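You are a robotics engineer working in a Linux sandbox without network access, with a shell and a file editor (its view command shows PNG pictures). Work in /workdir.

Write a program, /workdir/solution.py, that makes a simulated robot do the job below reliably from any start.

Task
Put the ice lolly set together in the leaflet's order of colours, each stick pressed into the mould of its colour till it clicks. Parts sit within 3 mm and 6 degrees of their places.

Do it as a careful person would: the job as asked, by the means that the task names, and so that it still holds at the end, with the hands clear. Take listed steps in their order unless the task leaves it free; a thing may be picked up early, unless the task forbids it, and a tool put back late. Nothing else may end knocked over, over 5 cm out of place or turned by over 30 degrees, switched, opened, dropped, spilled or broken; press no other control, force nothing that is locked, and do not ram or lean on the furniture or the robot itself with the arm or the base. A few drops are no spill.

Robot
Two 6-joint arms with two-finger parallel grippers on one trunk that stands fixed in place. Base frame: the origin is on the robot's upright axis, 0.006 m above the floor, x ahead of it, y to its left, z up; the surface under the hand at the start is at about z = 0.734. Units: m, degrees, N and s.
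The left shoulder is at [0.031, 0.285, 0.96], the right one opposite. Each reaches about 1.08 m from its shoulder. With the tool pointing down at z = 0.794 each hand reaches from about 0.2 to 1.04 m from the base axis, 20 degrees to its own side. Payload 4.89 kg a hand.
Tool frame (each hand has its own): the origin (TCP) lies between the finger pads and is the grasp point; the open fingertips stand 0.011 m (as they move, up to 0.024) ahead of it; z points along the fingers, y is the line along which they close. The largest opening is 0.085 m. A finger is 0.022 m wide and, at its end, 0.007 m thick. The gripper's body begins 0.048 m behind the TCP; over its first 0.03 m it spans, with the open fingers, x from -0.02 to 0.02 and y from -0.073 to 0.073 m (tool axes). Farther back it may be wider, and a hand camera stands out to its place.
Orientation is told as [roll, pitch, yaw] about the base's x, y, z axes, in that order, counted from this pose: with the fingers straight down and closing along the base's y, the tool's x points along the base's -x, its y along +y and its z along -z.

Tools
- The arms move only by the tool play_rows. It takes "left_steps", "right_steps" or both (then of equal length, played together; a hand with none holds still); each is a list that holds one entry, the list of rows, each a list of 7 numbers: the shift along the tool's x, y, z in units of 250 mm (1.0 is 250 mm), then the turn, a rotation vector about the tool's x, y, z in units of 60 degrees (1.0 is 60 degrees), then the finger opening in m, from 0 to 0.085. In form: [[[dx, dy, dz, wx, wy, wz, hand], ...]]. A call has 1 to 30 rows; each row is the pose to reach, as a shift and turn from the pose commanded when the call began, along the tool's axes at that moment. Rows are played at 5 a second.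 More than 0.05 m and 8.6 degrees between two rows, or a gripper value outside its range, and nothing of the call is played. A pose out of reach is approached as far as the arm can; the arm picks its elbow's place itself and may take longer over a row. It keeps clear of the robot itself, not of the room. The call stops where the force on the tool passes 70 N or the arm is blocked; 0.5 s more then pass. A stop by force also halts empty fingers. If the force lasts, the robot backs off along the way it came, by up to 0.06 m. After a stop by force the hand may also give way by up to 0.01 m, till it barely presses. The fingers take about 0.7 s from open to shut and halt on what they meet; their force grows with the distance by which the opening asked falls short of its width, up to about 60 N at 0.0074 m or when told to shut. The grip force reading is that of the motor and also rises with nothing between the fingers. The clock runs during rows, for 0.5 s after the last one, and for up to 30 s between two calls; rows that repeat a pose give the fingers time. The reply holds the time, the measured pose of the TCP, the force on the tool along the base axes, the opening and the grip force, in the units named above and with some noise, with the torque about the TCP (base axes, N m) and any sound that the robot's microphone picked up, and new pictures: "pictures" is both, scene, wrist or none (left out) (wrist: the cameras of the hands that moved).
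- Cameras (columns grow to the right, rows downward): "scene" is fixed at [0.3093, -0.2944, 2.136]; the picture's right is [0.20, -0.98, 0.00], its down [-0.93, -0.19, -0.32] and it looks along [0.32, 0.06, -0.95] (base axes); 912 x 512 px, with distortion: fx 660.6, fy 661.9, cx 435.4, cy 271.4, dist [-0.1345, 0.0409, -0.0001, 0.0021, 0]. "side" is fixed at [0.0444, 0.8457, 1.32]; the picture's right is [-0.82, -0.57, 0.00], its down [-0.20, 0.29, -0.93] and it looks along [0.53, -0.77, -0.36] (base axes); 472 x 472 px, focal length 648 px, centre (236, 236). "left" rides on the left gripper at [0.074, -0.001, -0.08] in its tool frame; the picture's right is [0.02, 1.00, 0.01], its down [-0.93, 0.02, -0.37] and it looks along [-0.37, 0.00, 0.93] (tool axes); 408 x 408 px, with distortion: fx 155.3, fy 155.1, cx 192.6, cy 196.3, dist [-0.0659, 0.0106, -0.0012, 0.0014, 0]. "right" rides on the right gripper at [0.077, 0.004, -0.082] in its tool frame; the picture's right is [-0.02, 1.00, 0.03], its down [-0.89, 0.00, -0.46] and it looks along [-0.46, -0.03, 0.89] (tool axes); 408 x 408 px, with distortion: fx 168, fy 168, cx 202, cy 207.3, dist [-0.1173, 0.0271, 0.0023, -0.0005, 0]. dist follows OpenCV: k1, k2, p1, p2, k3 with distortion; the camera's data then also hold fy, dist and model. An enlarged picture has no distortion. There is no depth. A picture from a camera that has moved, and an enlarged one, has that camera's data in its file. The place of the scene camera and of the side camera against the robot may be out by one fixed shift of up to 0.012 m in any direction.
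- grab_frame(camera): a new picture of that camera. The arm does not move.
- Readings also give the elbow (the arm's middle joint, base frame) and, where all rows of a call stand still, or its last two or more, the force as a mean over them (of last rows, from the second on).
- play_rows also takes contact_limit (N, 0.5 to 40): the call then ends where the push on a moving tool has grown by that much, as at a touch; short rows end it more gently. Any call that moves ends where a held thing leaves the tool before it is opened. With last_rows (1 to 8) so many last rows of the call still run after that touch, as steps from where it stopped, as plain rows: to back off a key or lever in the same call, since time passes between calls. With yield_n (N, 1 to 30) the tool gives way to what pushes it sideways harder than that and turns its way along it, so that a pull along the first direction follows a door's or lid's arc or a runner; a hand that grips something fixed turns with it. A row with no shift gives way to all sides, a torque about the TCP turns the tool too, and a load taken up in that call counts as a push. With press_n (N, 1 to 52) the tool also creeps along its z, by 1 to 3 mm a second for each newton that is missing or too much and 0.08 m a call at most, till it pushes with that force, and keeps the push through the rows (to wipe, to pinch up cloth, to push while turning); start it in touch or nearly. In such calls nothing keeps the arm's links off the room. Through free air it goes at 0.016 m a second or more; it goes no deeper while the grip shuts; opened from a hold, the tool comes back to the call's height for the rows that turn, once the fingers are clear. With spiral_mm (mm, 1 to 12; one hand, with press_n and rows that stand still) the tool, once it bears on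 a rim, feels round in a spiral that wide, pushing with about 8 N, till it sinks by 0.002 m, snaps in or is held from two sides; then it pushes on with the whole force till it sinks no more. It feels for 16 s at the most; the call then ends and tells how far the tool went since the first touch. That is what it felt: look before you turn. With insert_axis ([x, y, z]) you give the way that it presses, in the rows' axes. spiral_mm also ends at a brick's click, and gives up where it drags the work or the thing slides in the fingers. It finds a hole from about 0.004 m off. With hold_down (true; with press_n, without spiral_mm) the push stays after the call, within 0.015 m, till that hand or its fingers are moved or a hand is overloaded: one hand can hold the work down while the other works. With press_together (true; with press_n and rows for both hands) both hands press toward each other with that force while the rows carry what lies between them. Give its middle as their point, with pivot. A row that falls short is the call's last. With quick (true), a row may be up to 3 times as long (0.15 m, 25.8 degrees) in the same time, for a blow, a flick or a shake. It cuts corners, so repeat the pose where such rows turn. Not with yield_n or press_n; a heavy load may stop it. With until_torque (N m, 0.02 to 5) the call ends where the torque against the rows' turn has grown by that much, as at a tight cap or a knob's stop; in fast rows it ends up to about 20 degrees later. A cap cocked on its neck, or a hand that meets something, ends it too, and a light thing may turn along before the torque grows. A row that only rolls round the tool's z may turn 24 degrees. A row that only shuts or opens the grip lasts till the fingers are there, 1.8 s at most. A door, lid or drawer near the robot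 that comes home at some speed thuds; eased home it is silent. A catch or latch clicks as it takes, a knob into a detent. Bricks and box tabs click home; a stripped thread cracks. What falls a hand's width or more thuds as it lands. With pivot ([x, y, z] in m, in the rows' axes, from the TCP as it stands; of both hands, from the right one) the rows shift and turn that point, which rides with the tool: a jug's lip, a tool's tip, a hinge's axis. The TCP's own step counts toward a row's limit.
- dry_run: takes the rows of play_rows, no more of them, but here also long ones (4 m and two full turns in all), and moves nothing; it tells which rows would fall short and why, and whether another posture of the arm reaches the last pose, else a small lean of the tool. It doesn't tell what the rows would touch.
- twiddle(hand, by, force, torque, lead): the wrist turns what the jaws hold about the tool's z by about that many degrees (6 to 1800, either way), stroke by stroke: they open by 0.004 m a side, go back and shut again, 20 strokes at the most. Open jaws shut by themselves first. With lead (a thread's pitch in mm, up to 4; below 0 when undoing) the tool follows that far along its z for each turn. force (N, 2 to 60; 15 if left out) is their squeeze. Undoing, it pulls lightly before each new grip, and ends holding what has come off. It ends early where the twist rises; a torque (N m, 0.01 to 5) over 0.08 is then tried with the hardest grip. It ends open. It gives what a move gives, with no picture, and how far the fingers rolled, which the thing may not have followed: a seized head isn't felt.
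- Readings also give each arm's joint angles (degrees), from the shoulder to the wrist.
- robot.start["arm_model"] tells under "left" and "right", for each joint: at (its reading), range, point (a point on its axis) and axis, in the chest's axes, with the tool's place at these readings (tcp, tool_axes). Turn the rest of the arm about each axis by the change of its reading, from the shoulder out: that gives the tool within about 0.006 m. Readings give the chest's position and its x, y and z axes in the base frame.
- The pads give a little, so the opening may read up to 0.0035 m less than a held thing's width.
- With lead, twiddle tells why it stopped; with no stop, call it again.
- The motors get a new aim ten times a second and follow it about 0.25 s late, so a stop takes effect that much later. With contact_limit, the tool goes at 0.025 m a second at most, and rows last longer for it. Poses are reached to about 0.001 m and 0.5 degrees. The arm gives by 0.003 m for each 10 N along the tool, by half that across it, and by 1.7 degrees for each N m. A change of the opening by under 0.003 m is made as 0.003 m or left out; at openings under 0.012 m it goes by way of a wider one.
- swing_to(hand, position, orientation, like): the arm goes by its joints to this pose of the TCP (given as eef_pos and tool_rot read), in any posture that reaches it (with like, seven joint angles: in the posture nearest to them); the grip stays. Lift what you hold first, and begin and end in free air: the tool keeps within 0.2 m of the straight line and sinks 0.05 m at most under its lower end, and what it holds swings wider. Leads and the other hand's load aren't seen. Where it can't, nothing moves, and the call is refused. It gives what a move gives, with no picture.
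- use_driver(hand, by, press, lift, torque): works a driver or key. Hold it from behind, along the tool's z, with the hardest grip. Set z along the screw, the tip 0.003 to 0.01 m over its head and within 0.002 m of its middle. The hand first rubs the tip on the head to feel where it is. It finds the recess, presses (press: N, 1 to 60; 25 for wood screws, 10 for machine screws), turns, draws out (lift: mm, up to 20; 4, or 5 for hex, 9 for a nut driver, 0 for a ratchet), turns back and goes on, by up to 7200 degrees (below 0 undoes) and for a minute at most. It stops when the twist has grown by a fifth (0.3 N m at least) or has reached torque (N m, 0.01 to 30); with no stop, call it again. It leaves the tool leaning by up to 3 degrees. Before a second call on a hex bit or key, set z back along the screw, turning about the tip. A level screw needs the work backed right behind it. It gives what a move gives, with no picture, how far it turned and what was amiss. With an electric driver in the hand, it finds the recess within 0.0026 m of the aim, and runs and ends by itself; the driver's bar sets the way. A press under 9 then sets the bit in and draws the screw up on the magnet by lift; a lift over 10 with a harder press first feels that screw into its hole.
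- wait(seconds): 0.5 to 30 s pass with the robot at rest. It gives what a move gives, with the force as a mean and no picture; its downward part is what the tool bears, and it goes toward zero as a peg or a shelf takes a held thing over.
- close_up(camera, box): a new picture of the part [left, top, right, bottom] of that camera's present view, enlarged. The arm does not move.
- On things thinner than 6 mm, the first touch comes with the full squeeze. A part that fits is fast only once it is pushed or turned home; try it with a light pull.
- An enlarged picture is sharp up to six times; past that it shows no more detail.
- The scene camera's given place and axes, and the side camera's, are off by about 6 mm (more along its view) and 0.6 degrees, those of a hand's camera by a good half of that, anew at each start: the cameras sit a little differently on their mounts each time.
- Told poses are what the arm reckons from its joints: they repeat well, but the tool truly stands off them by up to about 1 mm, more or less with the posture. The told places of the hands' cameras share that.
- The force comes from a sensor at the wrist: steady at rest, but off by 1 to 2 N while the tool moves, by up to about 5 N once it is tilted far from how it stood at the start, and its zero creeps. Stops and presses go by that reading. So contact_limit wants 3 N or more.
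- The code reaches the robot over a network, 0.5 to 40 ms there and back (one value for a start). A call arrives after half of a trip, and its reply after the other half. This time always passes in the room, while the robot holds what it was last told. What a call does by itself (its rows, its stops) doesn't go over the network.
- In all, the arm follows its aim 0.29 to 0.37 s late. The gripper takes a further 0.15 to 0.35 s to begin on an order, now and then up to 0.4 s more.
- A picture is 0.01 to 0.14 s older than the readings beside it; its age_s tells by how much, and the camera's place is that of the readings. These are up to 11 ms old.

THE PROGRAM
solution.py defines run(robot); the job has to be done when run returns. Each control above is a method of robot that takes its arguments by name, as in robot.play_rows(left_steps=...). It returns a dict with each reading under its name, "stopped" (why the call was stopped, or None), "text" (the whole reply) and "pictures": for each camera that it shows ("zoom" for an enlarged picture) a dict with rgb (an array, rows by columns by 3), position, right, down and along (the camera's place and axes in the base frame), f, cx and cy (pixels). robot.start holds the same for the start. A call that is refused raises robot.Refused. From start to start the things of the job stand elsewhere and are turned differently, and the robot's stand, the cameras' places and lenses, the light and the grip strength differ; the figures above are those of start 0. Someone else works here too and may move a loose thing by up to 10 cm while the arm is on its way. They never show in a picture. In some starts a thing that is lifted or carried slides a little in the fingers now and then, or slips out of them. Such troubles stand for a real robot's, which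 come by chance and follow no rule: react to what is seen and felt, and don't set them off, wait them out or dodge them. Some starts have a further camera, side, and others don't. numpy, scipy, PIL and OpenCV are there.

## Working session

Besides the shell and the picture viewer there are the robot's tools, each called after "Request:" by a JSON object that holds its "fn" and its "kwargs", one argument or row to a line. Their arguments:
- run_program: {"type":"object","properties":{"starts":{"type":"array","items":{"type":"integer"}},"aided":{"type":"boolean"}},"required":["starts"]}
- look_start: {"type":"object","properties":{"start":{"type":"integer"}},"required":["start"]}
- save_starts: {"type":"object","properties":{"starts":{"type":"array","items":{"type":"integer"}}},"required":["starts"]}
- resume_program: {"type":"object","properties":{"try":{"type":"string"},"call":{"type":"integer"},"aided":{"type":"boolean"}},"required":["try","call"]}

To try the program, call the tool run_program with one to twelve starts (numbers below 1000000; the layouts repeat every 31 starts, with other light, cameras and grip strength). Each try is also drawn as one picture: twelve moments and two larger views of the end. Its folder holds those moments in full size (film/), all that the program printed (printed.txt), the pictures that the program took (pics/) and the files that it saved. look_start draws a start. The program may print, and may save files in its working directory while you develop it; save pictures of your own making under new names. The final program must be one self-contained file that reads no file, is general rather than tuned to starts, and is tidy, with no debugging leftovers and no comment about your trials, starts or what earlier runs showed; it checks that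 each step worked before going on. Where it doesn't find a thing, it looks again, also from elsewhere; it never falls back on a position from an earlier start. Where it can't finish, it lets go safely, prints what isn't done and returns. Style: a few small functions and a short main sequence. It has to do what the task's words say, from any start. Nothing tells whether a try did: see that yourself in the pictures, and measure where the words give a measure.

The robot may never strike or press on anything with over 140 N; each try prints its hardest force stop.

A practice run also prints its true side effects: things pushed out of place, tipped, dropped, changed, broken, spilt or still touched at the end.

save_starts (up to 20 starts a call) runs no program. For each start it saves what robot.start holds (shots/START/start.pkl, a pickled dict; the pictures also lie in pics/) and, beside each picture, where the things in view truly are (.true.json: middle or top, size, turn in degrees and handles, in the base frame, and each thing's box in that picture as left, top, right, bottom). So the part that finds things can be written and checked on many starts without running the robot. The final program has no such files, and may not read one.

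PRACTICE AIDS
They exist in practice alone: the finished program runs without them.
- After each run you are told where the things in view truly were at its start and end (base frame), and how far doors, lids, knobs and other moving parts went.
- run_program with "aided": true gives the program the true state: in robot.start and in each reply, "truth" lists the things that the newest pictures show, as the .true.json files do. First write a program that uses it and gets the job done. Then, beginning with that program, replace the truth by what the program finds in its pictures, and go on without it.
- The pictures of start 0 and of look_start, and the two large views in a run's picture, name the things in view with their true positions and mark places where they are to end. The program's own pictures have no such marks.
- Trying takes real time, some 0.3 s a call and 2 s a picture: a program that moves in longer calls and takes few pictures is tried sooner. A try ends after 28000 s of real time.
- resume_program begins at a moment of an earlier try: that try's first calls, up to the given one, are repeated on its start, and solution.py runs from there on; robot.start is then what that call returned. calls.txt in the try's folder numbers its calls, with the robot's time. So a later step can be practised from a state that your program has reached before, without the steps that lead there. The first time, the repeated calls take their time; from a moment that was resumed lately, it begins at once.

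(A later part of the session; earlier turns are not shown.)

```bash
cd /workdir && cat src/40_*.py
```

```text
# ---------------------------------------------------------------- finding things on the table

FIXTURES = {"rack": "grey", "mould board": "grey", "leaflet": "grey", "stand": "pale blue", "stick board": "grey"}

# The tilts and rolls in which parts come to rest on a flat top, and those of parts that lean on something.
RESTS = {"mould": [(0, 0), (86, 0), (86, 90)],
         "stick": [(0, 0), (104, 0), (75, 0), (112, 90), (65, 90), (100, 45), (100, -45)]}
ODD_RESTS = [(180, 0), *itertools.product((22, 45, 68, 90, 112, 135), (0, 45, 90, -45))]


def spun(thing, yaw):
    return thing.at(pose(thing.middle) @ turn("z", yaw) @ pose(-thing.middle) @ thing.place)


def resting(thing, attitude, spot):
    """A thing in an attitude, set down on a spot."""
    thing = thing.at(attitude)
    return thing.at(pose(spot - np.r_[thing.middle[:2], thing.points[:, 2].min()]) @ attitude)


def best_of(results):
    return max(results, key=lambda result: result[0], default=(0, None))


def upright(thing):
    return thing.place[2, 2] > 0.97


def along_ray(view, point, height):
    """The point at a height that a view shows in the same place as the given one."""
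    return view.eye + (point - view.eye) * (height - view.eye[2]) / (point[2] - view.eye[2])


def colour_gaps(view, part, others):
    """How far the colour that a part shows is from each of the six; under 1 it may be the same."""
    rgb = view.colours(part.outward(part.shape.inner[view.visible(part, others)]))
    hue, saturation, glare = view.camera.tones(rgb)
    weights = (1.1 - glare) * (saturation * rgb.max(2)) ** 2 + 1e-9
    mean = np.average(np.exp(1j * np.radians(hue - 8 * glare)), weights=weights)
    pale = abs(mean) < 0.6 or np.median(saturation) < 0.2
    return {colour: abs(hue_gap(np.angle(mean, deg=True), reference)) / (20 if HUES[colour] < 60 else 40) + pale
            for colour, reference in view.camera.hues.items()}


def refine(part, view, others):
    """The best fit of a part from its pose, from that tilted and from its mirror image, with its score."""
    axes, ray = part.place[:3, :3], unit(part.middle - view.eye)
    starts = [axes]
    if not upright(part):
        starts += [axes @ turn(axis, angle)[:3, :3] for axis in "xyz" for angle in (-12, 12)]
        starts += [(np.eye(3) - 2 * np.outer(ray, ray)) @ axes * (-1, 1, 1)]
    results = []
    for start in starts:
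        trial = part.at(pose(part.middle, start) @ pose(-part.size * part.shape.middle))
        freedom = movable([trial], 4, (3, 3, 8) if upright(part) else 15)
        results.append((fit([trial], view, [freedom], others, (4, 3, 2, 2, 1.5, 1.5, 1, 1))[0], trial))
    return best_of(results)


def settle(view, guess, others, reach, size_doubt=0):
    """Fit a large thing to a close-up from a rough guess. Gives the score, the thing and its matches."""
    nearby = search(view, [spun(guess, yaw) for yaw in range(-4, 5)], reach, 2 * MM, others)
    thing = best_of(nearby)[1] or guess.at(guess.place)
    freedoms = [movable([thing], (20, 20, 4 * (thing.kind == "rack")), 4 if thing.kind == "leaflet" else (0, 0, 4)),
                movable([thing], 0, 2 * (thing.kind == "rack")), resizable([thing], size_doubt)]
    score, matches = fit([thing], view, freedoms, others, (7, 5, 4, 3, 2, 1.5, 1.5))
    return score, thing, matches


def balance(view, board):
    """Set the white balance of a view's camera from the grey top of a board."""
    top = MM * np.array([(x, y, 46) for x in range(-110, 111, 10) for y in (-55, 0, 55)])
    grey = np.median(view.colours(board.outward(top))[0], 0) + 1e-3
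    view.camera.gains = grey.mean() / grey


def facing(view, stand):
    """The stand, turned so that the side with the dark stripe and lettering is its front."""
    lettering = MM * np.array([(x, y, 14) for x in range(-42, 43) for y in (-43, -38, -36, -34)])
    return max([stand, spun(stand, 180)], key=lambda turned: view.colours(turned.outward(lettering)).mean(2).std())


def read_order(camera, leaflet):
    """The colours, with their hues, from left to right in the leaflet's view from above; or None."""
    cell = 0.5 * MM
    panel = leaflet.place @ shift(0.151 * leaflet.size, 0.063 * leaflet.size)
    image = camera.look(panel[:3, 3], 0.08).flat(panel, 0.06 * leaflet.size, 0.02, cell * leaflet.size)
    hue, saturation, _ = camera.tones(cv2.blur(image, (10, 20)))
    columns = np.arange(30, 90)[:, None] + round(12 * MM / cell) * np.arange(6)
    vivid = saturation[:, columns].mean(2)
    row, first = np.unravel_index(vivid.argmax(), vivid.shape)
    hue, saturation = hue[row, columns[first]], saturation[row, columns[first]]
    off = abs(hue_gap(hue[:, None], np.array(list(HUES.values()))))
    patches, colours = linear_sum_assignment(off ** 2)
    if off[patches, colours].max() < 35 and saturation.min() > 0.2:
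        return {list(HUES)[k]: shade for k, shade in zip(colours, hue)}
    return None


class Bench:
    """Where the things on the table were last seen, and which of them are put together."""

    def __init__(self, level):
        self.level, self.size, self.size_doubt = level, None, 0.03
        self.things, self.built, self.order = {}, [], None

    def besides(self, *things):
        return [thing for thing in self.things.values() if thing not in things]

    def obstacles(self, *but):
        return self.besides(*but) + [Thing("table", shift(z=self.level))]

    def assembly(self):
        return [self.things["stand"], *self.built]

    def seat(self, part):
        """The pose in which a part belongs."""
        if part.kind == "rack":
            bearer, x, z = "stand", 0, POST_TOP
        elif part.kind == "mould":
            bearer, x, z = "rack", SLOTS[list(self.order).index(part.colour)], RACK_TOP - COLLAR
        else:
            bearer, x, z = f"{part.colour} mould", 0, MOULD_TOP - GUARD
        return self.things[bearer].place @ pose(np.array([x, 0, z]) * MM * self.size)

    def centre_of(self, view):
        return along_ray(view, view.eye + view.place[:3, 2], self.level)

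    def locate(self, view, guess, others, reach):
        """Fit a large thing to a close-up from a rough guess, with its score. The rack may lie aslant."""
        results = [settle(view, guess, others, reach, self.size_doubt)]
        if guess.kind == "rack" and results[0][0] < 0.7 and not self.size_doubt:
            heading = np.degrees(np.arctan2(guess.place[1, 0], guess.place[0, 0]))
            guesses = [resting(guess, turn("z", heading + yaw) @ turn("y", pitch) @ turn("x", roll),
                               (*guess.middle[:2], self.level + height))
                       for yaw in (-4, 0, 4) for pitch in range(-20, 21, 4) for roll in range(-60, 61, 15)
                       for height in (0, 0.015, 0.045, 0.085)]
            results += [settle(view, rough, others, 0.004) for _, rough in search(view, guesses, reach, 2 * MM, others)[:8]]
        return best_of(results)[:2]

    def find_fixture(self, overview, kind):
        """Search a whole picture for a large thing. Gives it with a close-up of it, if it is found."""
        spot = pose(self.centre_of(overview)) @ shift(z=0.02 * (kind == "rack"))
        if kind == "leaflet":
            guesses = [Thing(kind, spot @ shift(0.15) @ turn("z", yaw) @ turn("x", 60), 1, FIXTURES[kind])
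                       for yaw in range(-126, -53, 3)]
        else:
            guesses = [Thing(kind, spot @ turn("z", yaw), size, FIXTURES[kind])
                       for yaw in range(0, 360 if "board" in kind else 180, 4)
                       for size in ([self.size] if self.size else np.arange(0.91, 1.11, 0.03))]
        others = self.besides(self.things.get(kind), *self.built * (kind == "stand"))
        results = [(0, None, None)]
        for _, guess in search(overview, guesses, 0.55, 5 * MM, taken=others)[:10:2]:
            if best_of(results)[0] < (0.75 if kind == "rack" else 0.6):
                view = overview.camera.look(guess.middle, guess.shape.radius + 0.03)
                results += [(*self.locate(view, spun(guess, flip), others, 0.046), view)
                            for flip in ([0, 180] if kind == "stick board" else [0])]
        score, thing, view = best_of(results)
        return score > 0.45 and (facing(view, thing) if kind == "stand" else thing, view)

    def spots(self, overview, colours):
        """Places where something of a part's size and of one of the colours may be, the likeliest first."""
        cell, centre = 4 * MM, self.centre_of(overview) + (0, 0, 0.03)
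        image = overview.flat(pose(centre), 0.6, 0.8, cell)
        busy = ramp(cv2.GaussianBlur(np.sqrt(norm(edge_field(image), axis=2)), (0, 0), 4), 0.01, 0.035)
        disc = cv2.getStructuringElement(cv2.MORPH_ELLIPSE, (19, 19))
        peaks = []
        for colour in colours:
            alike = cv2.GaussianBlur(overview.camera.likeness(image, colour), (0, 0), 1.5)
            table = np.percentile(alike[125:275, 75:200], 70)
            alike = cv2.morphologyEx(ramp(alike, table, 1.01), cv2.MORPH_TOPHAT, disc) * busy
            while alike.max() > 0.05:
                row, column = np.unravel_index(alike.argmax(), alike.shape)
                peaks.append((alike.max(), centre + (column * cell - 0.6, row * cell - 0.8, 0), colour))
                cv2.circle(alike, (int(column), int(row)), 10, 0, -1)
        return [peak[1:] for peak in sorted(peaks, key=lambda peak: -peak[0]) if 0.25 < peak[1][0] < 1.22]

    def recognise(self, view, spot, sought, rests, others):
        """The best fit of a part near a spot, on the table or on what stands there, with its score."""
        tops = [(thing, thing.points[:, 2].max()) for thing in others]
        levels = [top for thing, top in tops if thing.gap(along_ray(view, spot, top)[None]) < 3 * MM]
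        guesses = []
        for level in [self.level + 3 * MM] + levels:
            ground = along_ray(view, spot, level + 0.03) - (0, 0, 0.03)
            laid = [resting(sought, turn("y", tilt) @ turn("z", roll), ground) for tilt, roll in rests]
            turned = [spun(part, yaw) for part in laid for yaw in range(0, 180 if upright(part) else 360, 10)]
            guesses += search(view, turned, 0.05, 1.5 * MM, others)[:10]
        results = []
        for _, part in sorted(guesses, key=lambda guess: -guess[0])[:10]:
            score, _ = fit([part], view, [movable([part], (6, 6, 3), (3, 3, 8) if upright(part) else 12)], others)
            solid = part.points[part.shape.points[:, 2] >= 0.05 * upright(part)]
            if all(thing.gap(solid) > -8 * MM and norm(thing.middle - part.middle) > 0.012 for thing in others):
                results.append((score, part))
        score, part = best_of(results)
        return refine(part, view, others) if score > 0.35 else (0, None)

    def find_parts(self, overview):
        """Search a whole picture for the parts that are not known."""
        wanted = {kind: [colour for colour in HUES if f"{colour} {kind}" not in self.things] for kind in RESTS}
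        found, others, looks = {kind: [] for kind in RESTS}, self.besides(), 0
        for spot, colour in self.spots(overview, sorted({*wanted["mould"], *wanted["stick"]})):
            if looks > 30 or all(sum(f[0] > 0.7 for f in found[kind]) >= len(wanted[kind]) for kind in RESTS):
                break
            around = along_ray(overview, spot, self.level) + 8 * MM * np.array(ring(2, 2, 0))
            if not any(t.hides(around, overview.eye).any() for t in others if t.kind in (*RESTS, "leaflet")):
                view, looks = overview.camera.look(spot, 0.09), looks + 1
                sought = [Thing(kind, np.eye(4), self.size, colour) for kind in RESTS if wanted[kind]]
                results = [self.recognise(view, spot, part, RESTS[part.kind], others) for part in sought]
                if 0 < best_of(results)[0] < 0.65:
                    results += [self.recognise(view, spot, part, ODD_RESTS, others) for part in sought]
                score, part = best_of(results)
                if score > 0.55:
                    gaps = colour_gaps(view, part, others)
                    if any(gaps[colour] < 1 for colour in wanted[part.kind]):
                        found[part.kind].append((score, part, gaps))
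                        others.append(part)
        for kind in RESTS:
            self.name_parts(found[kind], wanted[kind])

    def name_parts(self, found, colours):
        """Share out the colours among the parts found."""
        costs = [[min(gaps[colour], 2) ** 2 - 5 * score for colour in colours] for score, _, gaps in found]
        for row, column in zip(*linear_sum_assignment(np.reshape(costs, (len(found), len(colours))))):
            _, part, gaps = found[row]
            if gaps[colours[column]] < 1:
                part.colour = colours[column]
                self.things[str(part)] = part

    def move_stand(self, place):
        """The stand is seen at a new pose, and with it all that is built on it."""
        motion = place @ inv(self.things["stand"].place)
        for thing in self.assembly():
            thing.place = motion @ thing.place

    def follow_stand(self, view, reach=0.015):
        """Update the pose of the assembly from a view; False if it is not near where it was."""
        others = self.besides(*self.assembly())
        trials = [thing.at(thing.place) for thing in self.assembly()]
        lead = trials[min(1, len(self.built))]
        _, rough = best_of(search(view, [spun(lead, yaw) for yaw in (0, -2, 2)], reach, 1.5 * MM,
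                                  others + trials[2:]))
        results = []
        for motion in [np.eye(4)] + ([rough.place @ inv(lead.place)] if rough else []):
            moved = [trial.at(motion @ trial.place) for trial in trials]
            score, _ = fit(moved, view, [movable(moved, (5, 5, 1), (0, 0, 3))], others, (3, 2, 2, 1.5, 1.5, 1.2))
            results.append((score, moved[0]))
        score, stand = best_of(results)
        if score > 0.45:
            self.move_stand(stand.place)
        return score > 0.45

    def follow(self, camera, thing):
        """Update the pose of a loose thing from a close-up; False if it is not near where it was."""
        view, others = camera.look(thing.middle, thing.shape.radius + 0.02), self.besides(thing)
        if thing.kind == "stand":
            return self.follow_stand(view)
        if thing.kind in FIXTURES:
            score, found = self.locate(view, thing, others, 0.03)
        else:
            rough = search(view, [spun(thing, yaw) for yaw in (0, -8, 8)], 0.015, MM, others)[:1]
            results = [refine(guess, view, others) for guess in [thing] + [r[1] for r in rough]]
            if camera.arm and best_of(results)[0] < 0.68:
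                results.append(self.recognise(view, thing.middle, thing, RESTS[thing.kind] + ODD_RESTS, others))
            score, found = best_of(results)
            score *= score > 0.55 and colour_gaps(view, found, others)[thing.colour] < 1.2
        if score > 0.45:
            thing.place = found.place
        return score > 0.45

    def missing(self):
        names = [*FIXTURES] + [f"{colour} {kind}" for kind in RESTS for colour in HUES]
        return [name for name in names if name not in self.things]
```

```bash
cd /workdir && cat src/50_*.py src/60_*.py
```

```text
# ---------------------------------------------------------------- arms

UPPER_ARM, FOREARM, WRIST_ASIDE, WRIST_AHEAD, HAND = 0.425, 0.392, 0.134, 0.1, 0.242
SHOULDER = np.array([0.06, 0.42, 0.96])
JOINT_LIMITS = np.array([[-100, 100], [-60, 110], [6, 158], [-40, 250], [15, 165], [-172, 172]])
MIRRORS = {"left": np.eye(4), "right": np.diag([1.0, -1, 1, 1])}
HOME = pose((0.33, 0.45, 1.03)) @ DOWN
WIDE_OPEN = 0.085


def joints_for(side, places):
    """The joint angles for tool poses, elbow up; not a number where they are out of reach."""
    places = MIRRORS[side] @ places @ MIRRORS[side]
    x, z = places[..., :3, 0], places[..., :3, 2]
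    wrist = places[..., :3, 3] - HAND * z - SHOULDER
    with np.errstate(invalid="ignore"):
        pan = np.arctan2(wrist[..., 1], wrist[..., 0]) + np.arcsin(WRIST_ASIDE / norm(wrist[..., :2], axis=-1))
        out = np.stack([np.cos(pan), np.sin(pan), 0 * pan], -1)
        aside = np.cross((0, 0, 1), out)
        ahead = unit(np.cross(z, aside))
        far, high = dot(wrist - WRIST_AHEAD * ahead, out), (wrist - WRIST_AHEAD * ahead)[..., 2]
        elbow = np.arccos((far ** 2 + high ** 2 - UPPER_ARM ** 2 - FOREARM ** 2) / (2 * UPPER_ARM * FOREARM))
        lift = np.arctan2(far, high) - np.arctan2(FOREARM * np.sin(elbow), UPPER_ARM + FOREARM * np.cos(elbow))
        bend = lift + elbow + np.arctan2(ahead[..., 2], dot(ahead, out))
        roll = np.arctan2(dot(np.cross(ahead, x), z), -dot(ahead, x))
        return np.degrees(np.stack([-pan, lift, elbow, bend, np.arccos(-dot(z, aside)), roll], -1))


def place_for(side, joints):
    pan, lift, elbow, bend, swing, roll = joints
    place = (pose(SHOULDER) @ turn("z", -pan) @ turn("y", lift) @ shift(z=UPPER_ARM) @ turn("y", elbow)
             @ shift(z=FOREARM) @ turn("y", -bend) @ shift(WRIST_AHEAD, -WRIST_ASIDE) @ turn("x", swing - 90)
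             @ turn("z", roll) @ shift(z=-HAND) @ DOWN)
    return MIRRORS[side] @ place @ MIRRORS[side]


def strain(side, places):
    """A cost that grows near the joints' limits and is infinite beyond them."""
    joints = joints_for(side, places)
    room = np.minimum(joints - JOINT_LIMITS[:, 0], JOINT_LIMITS[:, 1] - joints)
    cost = dot((1 - ramp(room, 0, np.array([20, 20, 25, 30, 30, 15]))) ** 2, (1, 1, 3, 2, 2, 2))
    return np.where((room > 0).all(-1), cost, np.inf)


def rows_between(start, goal, stride=0.045):
    twist = twist_of(inv(start) @ goal)
    return max(norm(twist[:3]) / stride, np.degrees(norm(twist[3:])) / 8)


def sweep(side, start, goal):
    """Tool poses along the straight way of the joints, each at most one row from the last."""
    ends = joints_for(side, np.array([start, goal]))
    for count in itertools.count(int(rows_between(start, goal)) + 1):
        places = [place_for(side, joints) for joints in np.linspace(*ends, count + 1)]
        if all(rows_between(a, b) <= 1 for a, b in zip(places, places[1:])):
            return places[1:]


class Arm:
    """One arm with its camera and what it holds."""

    def __init__(self, robot, side):
        self.robot, self.side, self.home = robot, side, MIRRORS[side] @ HOME @ MIRRORS[side]
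        self.opening, self.part, self.grasp, self.clicked = WIDE_OPEN, None, None, False
        self.update(robot.start)
        self.camera = Camera(robot, side, self)

    def update(self, reply):
        roll, pitch, yaw = reply[f"{self.side}_tool_rot"]
        self.place = pose(reply[f"{self.side}_eef_pos"]) @ turn("z", yaw) @ turn("y", pitch) @ turn("x", roll) @ DOWN
        self.width = reply[f"{self.side}_grip_width"]
        if self.part:
            self.part.place = self.place @ inv(self.grasp.hold)

    def play(self, places, **options):
        """Move through tool poses; a held part that is gone afterwards is trouble."""
        twists = [twist_of(inv(self.place) @ place) for place in places]
        rows = [np.r_[twist[:3] / 0.25, np.degrees(twist[3:]) / 60, self.opening].tolist() for twist in twists]
        try:
            reply = self.robot.play_rows(**{f"{self.side}_steps": [rows]}, **options)
        except self.robot.Refused as refusal:
            raise Trouble(f"a move was refused: {refusal}") from refusal
        self.update(reply)
        self.clicked |= "snap" in str(reply.get("heard"))
        if self.part and self.width < self.opening + 1.5 * MM:
            part, self.part = self.part, None
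            raise Trouble(f"the {part} slipped out of the fingers")
        return reply

    def trace(self, places):
        """Move through any number of poses in free air, and come to rest."""
        places = places + places[-1:]
        for first in range(0, len(places), 21):
            chunk = places[first:first + 21]
            reply = self.play(chunk)
            if rows_between(self.place, chunk[-1]) > 0.5:
                raise Trouble(f"the {self.side} arm stopped short: {reply['stopped']}")

    def line(self, goal, stride=0.03):
        """Tool poses along a straight line."""
        count, twist = int(rows_between(self.place, goal, stride)) + 1, twist_of(inv(self.place) @ goal)
        return [self.place @ twisted(twist * (k + 1) / count) for k in range(count)]

    def slide(self, goal, stride=0.03):
        self.trace(self.line(goal, stride))

    def feel(self, goal, limit):
        """Go slowly toward a pose; True if something was touched on the way."""
        return bool(self.play(self.line(goal, max(4 * MM, norm((goal - self.place)[:3, 3]) / 25)),
                              contact_limit=limit)["stopped"])

    def push_down(self, force):
        """Bear down with a force for a while. Gives how far the hand sank."""
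        height = self.place[2, 3]
        self.play([self.place] * 7, press_n=force, insert_axis=(-self.place[2, :3]).tolist())
        return height - self.place[2, 3]

    def spread(self, opening):
        if opening != self.opening:
            self.opening = opening
            self.play([self.place])

    def close_on(self, part, grasp):
        doubt = (8 if grasp.skew else 2) * MM
        self.spread(max(0, grasp.width - doubt - 6 * MM))
        if self.width < 1.5 * MM or abs(self.width - grasp.width) > doubt:
            width = self.width
            self.let_go()
            raise Trouble(f"the fingers shut to {width / MM:.1f} mm, not on the {part}")
        self.part, self.grasp, self.clicked = part, grasp._replace(width=self.width), False

    def let_go(self, room=5 * MM):
        """Open a little and back away along the fingers."""
        self.part = None
        self.spread(min(WIDE_OPEN, max(self.width + 2 * room, 0.014)))
        self.slide(self.place @ shift(z=-0.05), 0.02)

    def raised(self, place, height):
        """A pose like the given one but at a height, drawn in toward the shoulder as far as needed."""
        inward = unit((MIRRORS[self.side][:3, :3] @ SHOULDER - place[:3, 3]) * (1, 1, 0))
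        for pull in np.arange(0, 0.3, 0.01):
            higher = pose(pull * inward + (0, 0, max(0, height - place[2, 3]))) @ place
            if joints_for(self.side, higher)[2] > 20:
                return higher
        return place

    def travel(self, goal, obstacles):
        """Go to a pose by the most direct way that keeps the hand and its load off the obstacles."""
        def room(place):
            load = [self.part.at(place @ inv(self.grasp.hold))] if self.part else []
            return min(clearance(thing, obstacles, 0.025) for thing in [gripper(place, opening)] + load)

        if rows_between(self.place, goal) < 0.06:
            return
        opening, obstacles = max(self.opening, self.width), [thing for thing in obstacles if thing is not self.part]
        ends = [(self.place, room(self.place)), (goal, room(goal))]
        heights = min(self.place[2, 3], goal[2, 3]) + np.array([0.03, 0.06, 0.1, 0.15, 0.24])
        routes = [[]] + [[self.raised(end, height) for end, _ in ends] for height in heights]
        routes += [[route[0], self.home, route[1]] for route in routes[-2:]]
        best = (-np.inf, [])
        for route in routes:
            stops = [self.place, *route, goal]
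            if np.isfinite(joints_for(self.side, np.array(stops))).all():
                places = [place for a, b in zip(stops, stops[1:]) if rows_between(a, b) > 0.01
                          for place in sweep(self.side, a, b)]
                spare = min(room(place) - min(0.024, *(gap - 2 * MM + 0.2 * norm((place - end)[:3, 3])
                                                       for end, gap in ends)) for place in places)
                best = best_of([best, (spare, places)])
                if spare >= 0:
                    break
        if best[0] < -0.012:
            raise Trouble(f"the {self.side} arm finds no clear way")
        self.trace(best[1])


# ---------------------------------------------------------------- choosing grasps

Grasp = namedtuple("Grasp", "top skew width cost hold")

# Where parts may be gripped: whether by the top end, the point (x, z), the turn of the closing line
# from the part's y, the width there, how far the fingertips may go past the point, and a cost.
SITES = {
    "rack": [(True, (x, 4), 0, RACK_WIDTH, (9, 5, 3), abs(x) / 25) for x in (0, -15, 15, -30, 30)]
            + [(True, (0, 4), 90, 17, (9, 6, 3), 1)],
    "mould": [(True, (0, 73), 0, 47, (7, 3), 0), (True, (0, 73), 90, 27, (7, 3), 0.1),
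              (False, (0, 32), 0, 40, (7, 4), 0), (False, (0, 32), 90, 20, (9, 4), 0),
              (False, (0, 44), 0, 40, (7, 4), 0.5), (False, (0, 44), 90, 20, (9, 4), 0.5)],
    "stick": [(True, (0, 76), 90, 11.5, (13, 8, 4), 0), (True, (0, 76), 0, 21, (13, 8, 4), 1),
              (True, (0, 70), 0, 20.5, (4, 2, 0), 3), (False, (0, 24), 90, 3.6, (9, 5), 0.2),
              (False, (0, 24), 0, 10, (9, 5), 0), (False, (0, 30), 0, 10, (9, 5, 3), 0.3),
              (False, (0, 14), 0, 10, (9, 5, 3), 0.5), (False, (0, 3), 0, 10, (9, 4), 2),
              (False, (0, 48), 0, 47, (8, 4, -2), 1.5), (False, (0, 48), 90, 27, (8, 0, -8), 1.5)],
}
SKEWS = (0, 12, -12, 24, -24, 36, -36)
# How far above its seat a part hovers, and below which height it has found its way in.
HOVER = {"rack": 0.03, "mould": 0.08, "stick": 0.065}
ENTRY = {"rack": 0.012, "mould": 0.044, "stick": 0.042}
HAND_OVER_COST = 2.5


@lru_cache(None)
def grasps(kind, size):
    """All ways to hold a part; hold is the tool's pose in the part's frame.

    A skewed grasp takes a part over its corners, which helps at the end of the arm's reach.
    """
    result = []
    for top, (x, z), across, width, depths, cost in SITES[kind]:
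        width *= size * MM
        for flip, lean, depth in itertools.product((0, 180), range(-180, 180, 10), depths):
            if abs(lean) <= 130 if top else abs(lean) >= 60:
                extra = (depths[0] - depth) / 10 + (0 if top else max(0, 90 - abs(lean)) / 20)
                for skew in SKEWS if kind != "rack" and 50 <= abs(lean) <= 130 else [0]:
                    hold = (shift(x * size * MM, 0, z * size * MM) @ turn("z", across + flip + skew) @ turn("y", lean)
                            @ DOWN @ shift(z=depth * MM - fingertip(width)))
                    result.append(Grasp(top, skew, width, cost + extra + 3 * bool(skew) + abs(skew) / 10, hold))
    return result


def cheapest(options, surcharge):
    """The least cost and its item among (cost, item) options; surcharges are reckoned only as needed."""
    best = (np.inf, None)
    for cost, item in sorted(options, key=lambda option: option[0]):
        if cost >= best[0]:
            break
        best = min(best, (cost + surcharge(item), item), key=lambda option: option[0])
    return best


def finger_room(place, width, obstacles):
    """A cost for how tight it is round a hand at a pose, and how far each finger should stand off."""
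    options = []
    for room in (6 * MM, 3 * MM, 1.5 * MM):
        closing = fingertip(width) - fingertip(width + 2 * room)
        gap = clearance(gripper(place @ shift(z=max(closing, 0)), width + 2 * room), obstacles, 4 * MM)
        if gap > 0:
            gap = min(clearance(gripper(place @ shift(z=-back), width + 2 * room), obstacles, gap)
                      for back in (0.015, 0.035))
        options.append((4 * (1 - min(gap, room) / (4 * MM)) ** 2 if gap > 0.3 * MM else np.inf, -room))
        if not -5 * MM < gap < room / 2:
            break
    return min(options)[0], -min(options)[1]


def slant(places):
    """The angle of the tool against straight down."""
    return np.degrees(np.arccos(np.clip(-places[..., 2, 2], -1, 1)))


def seatings(bench, side, part, choices):
    """For each grasp and each way round, the cost of seating a part with it, obstacles aside."""
    options, choices = [], [grasp for grasp in choices if grasp.top and not grasp.skew]
    for seat in (bench.seat(part), bench.seat(part) @ turn("z", 180)) if choices else ():
        places = seat @ np.array([grasp.hold for grasp in choices])
        costs = (strain(side, places) + strain(side, shift(z=HOVER[part.kind]) @ places)) / 2
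        costs += np.where(slant(places) < 52, (slant(places) / 25) ** 2, np.inf)
        options += [(cost + grasp.cost, (grasp, seat)) for cost, grasp in zip(costs, choices)]
    return [option for option in options if option[0] < np.inf]


def seating_room(bench, part, grasp, seat):
    return finger_room(seat @ grasp.hold, grasp.width, bench.obstacles(part))


def best_seating(bench, side, part, choices):
    return cheapest(seatings(bench, side, part, choices), lambda item: seating_room(bench, part, *item)[0])


def plan_pick(bench, arms, part, shunned):
    """The arm and grasp that take a part up and, directly or by hand-overs, lead to its seat best."""
    choices, obstacles = grasps(part.kind, bench.size), bench.obstacles()
    places = part.place @ np.array([grasp.hold for grasp in choices])
    onward = {arm: best_seating(bench, arm.side, part, choices)[0] for arm in arms}
    options = []
    for arm, other in itertools.permutations(arms):
        costs = sum(strain(arm.side, p) for p in (places, places @ shift(z=-0.07), shift(z=0.07) @ places)) / 3
        costs += np.where(slant(places) < 65, (slant(places) / 35) ** 2, np.inf)
        costs += abs(joints_for(arm.side, places) - joints_for(arm.side, arm.place)).max(1) / 300
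        for cost, grasp in zip(costs, choices):
            if cost < np.inf:
                cost += sum(2 for failed in shunned if rows_between(failed.hold, grasp.hold, 5 * MM) < 2)
                options += [(cost + extra, (arm, grasp, seat))
                            for extra, (_, seat) in seatings(bench, arm.side, part, [grasp])]
                if part.kind != "rack":
                    extra = 2 * HAND_OVER_COST + onward[arm] if grasp.top else HAND_OVER_COST + onward[other]
                    options.append((cost + grasp.cost + extra, (arm, grasp, None)))

    def surcharge(item):
        arm, grasp, seat = item
        cost = finger_room(part.place @ grasp.hold, grasp.width, obstacles)[0]
        if cost < np.inf:
            eye = (part.place @ grasp.hold @ shift(z=-0.07) @ arm.camera.mount)[:3, 3]
            cost += 2 * np.any([thing.hides(part.points[::20], eye) for thing in bench.besides(part)], 0).mean()
            cost += 0 if seat is None else seating_room(bench, part, grasp, seat)[0]
        return cost

    _, choice = cheapest(options, surcharge)
    if not choice:
        raise Trouble(f"no hand can get at the {part}")
    return choice[:2]


def plan_lift(bench, arm):
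    """The shift that takes a gripped part out from under what overhangs it, before it is lifted."""
    def gaps(step):
        moved = arm.part.at(pose(step) @ arm.part.place), gripper(pose(step) @ arm.place, arm.width)
        return np.array([min(clearance(thing, [other], 6 * MM) for thing in moved)
                         for other in bench.obstacles(arm.part)])

    def scraping(aside):
        steps = [aside / 3, aside * 2 / 3] + [aside + (0, 0, z) for z in np.arange(0, 0.11, 0.008)]
        return np.maximum(0, before - np.min([gaps(step) for step in steps], 0)).sum() / MM

    before, options = gaps(np.zeros(3)), [(0, np.zeros(3))]
    if before.min() > -5 * MM and arm.part.kind != "rack":
        options += [(1 + 50 * reach, apply(turn("z", heading), np.array([reach, 0, 2 * MM])))
                    for reach in (0.01, 0.02, 0.035, 0.05) for heading in range(0, 360, 30)]
    return cheapest(options, scraping)[1]


def plan_hand_over(bench, giver, taker):
    """The taker's grasp, and the pose in which the giver holds the part out to it."""
    part, held = giver.part, giver.grasp
    choices = [grasp for grasp in grasps(part.kind, bench.size)
               if grasp.top != held.top and not grasp.skew and grasp.hold[:3, 2] @ held.hold[:3, 2] < 0.3]
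    if held.top:
        options = [(grasp.cost + abs(grasp.hold[:3, 2] @ held.hold[:3, 2] + 0.3), (grasp, None)) for grasp in choices]
    else:
        options = seatings(bench, taker.side, part, choices)
    obstacles, best = [gripper(held.hold, held.width + 0.01), part.at(np.eye(4))], {}

    def surcharge(item):
        grasp, seat = item
        cost = finger_room(grasp.hold, grasp.width, obstacles)[0]
        if cost < np.inf:
            best[id(item)] = meeting(bench, giver, taker, grasp, seat)
            cost += best[id(item)][0] + (0 if seat is None else seating_room(bench, part, grasp, seat)[0])
        return cost

    _, choice = cheapest(options, surcharge)
    if not choice:
        raise Trouble(f"the {part} can't be passed to the other hand")
    return choice[0], best[id(choice)][1]


@lru_cache(None)
def attitudes():
    """Tool orientations from straight down to level."""
    return np.array([turn("z", heading) @ turn("y", lean) @ turn("z", roll) @ DOWN for lean in range(10, 91, 10)
                     for heading in range(0, 360, 15) for roll in range(0, 360, 15)])


def meeting_spot(bench, part):
    """A free point between the arms, as low and as far from the table's edge as may be."""
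    def crowding(spot):
        return 100 * (0.11 - min(thing.gap(spot[None], 0.11) for thing in bench.besides(part)))
    spots = itertools.product((0.54, 0.57, 0.6), (0, -0.06, 0.06, -0.12, 0.12), np.arange(0.11, 0.3, 0.02))
    return cheapest([(2 * z - x + abs(y) / 3, np.array([x, y, bench.level + z])) for x, y, z in spots], crowding)[1]


def meeting(bench, giver, taker, grasp, seat):
    """The easiest pose for a part between two hands, each on its own side, with its cost."""
    giving = pose(meeting_spot(bench, giver.part)) @ attitudes()
    taking = giving @ inv(giver.grasp.hold) @ grasp.hold
    apart = (taking - giving)[:, 1, 2] * MIRRORS[giver.side][1, 1] * HAND
    wrists = np.minimum(*((places @ shift(z=-HAND))[:, 2, 3] for places in (giving, taking)))
    usable = (apart > 0.24) & (wrists > bench.level + 0.18)
    giving, taking = giving[usable], taking[usable]
    back = shift(z=-0.07)
    costs = strain(giver.side, giving) + strain(taker.side, taking) + strain(taker.side, taking @ back)
    costs += strain(giver.side, giving @ shift(z=-0.05)) + 5 * np.maximum(0, 0.32 - apart[usable])
    costs += (slant(giving) / 120) ** 2 + (slant(taking) / 120) ** 2
    onward = [] if seat is None else [(taker, taking, seat @ grasp.hold)]
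    for arm, places, other_end in [(giver, giving, giver.place), (taker, taking, taker.place)] + onward:
        costs += abs(joints_for(arm.side, places) - joints_for(arm.side, other_end)).max(1) / 500

    def crowding(k):
        hands = gripper(giving[k], giver.width), gripper(taking[k], grasp.width), gripper(taking[k] @ back, WIDE_OPEN)
        gap = min(clearance(hand, bench.obstacles(giver.part), 0.03) for hand in hands)
        return 30 * (0.03 - gap) if gap > 0.017 else np.inf

    cost, k = cheapest([(costs[k], k) for k in np.argsort(costs)[:20] if costs[k] < np.inf], crowding)
    return cost, None if k is None else giving[k] @ inv(giver.grasp.hold)
```

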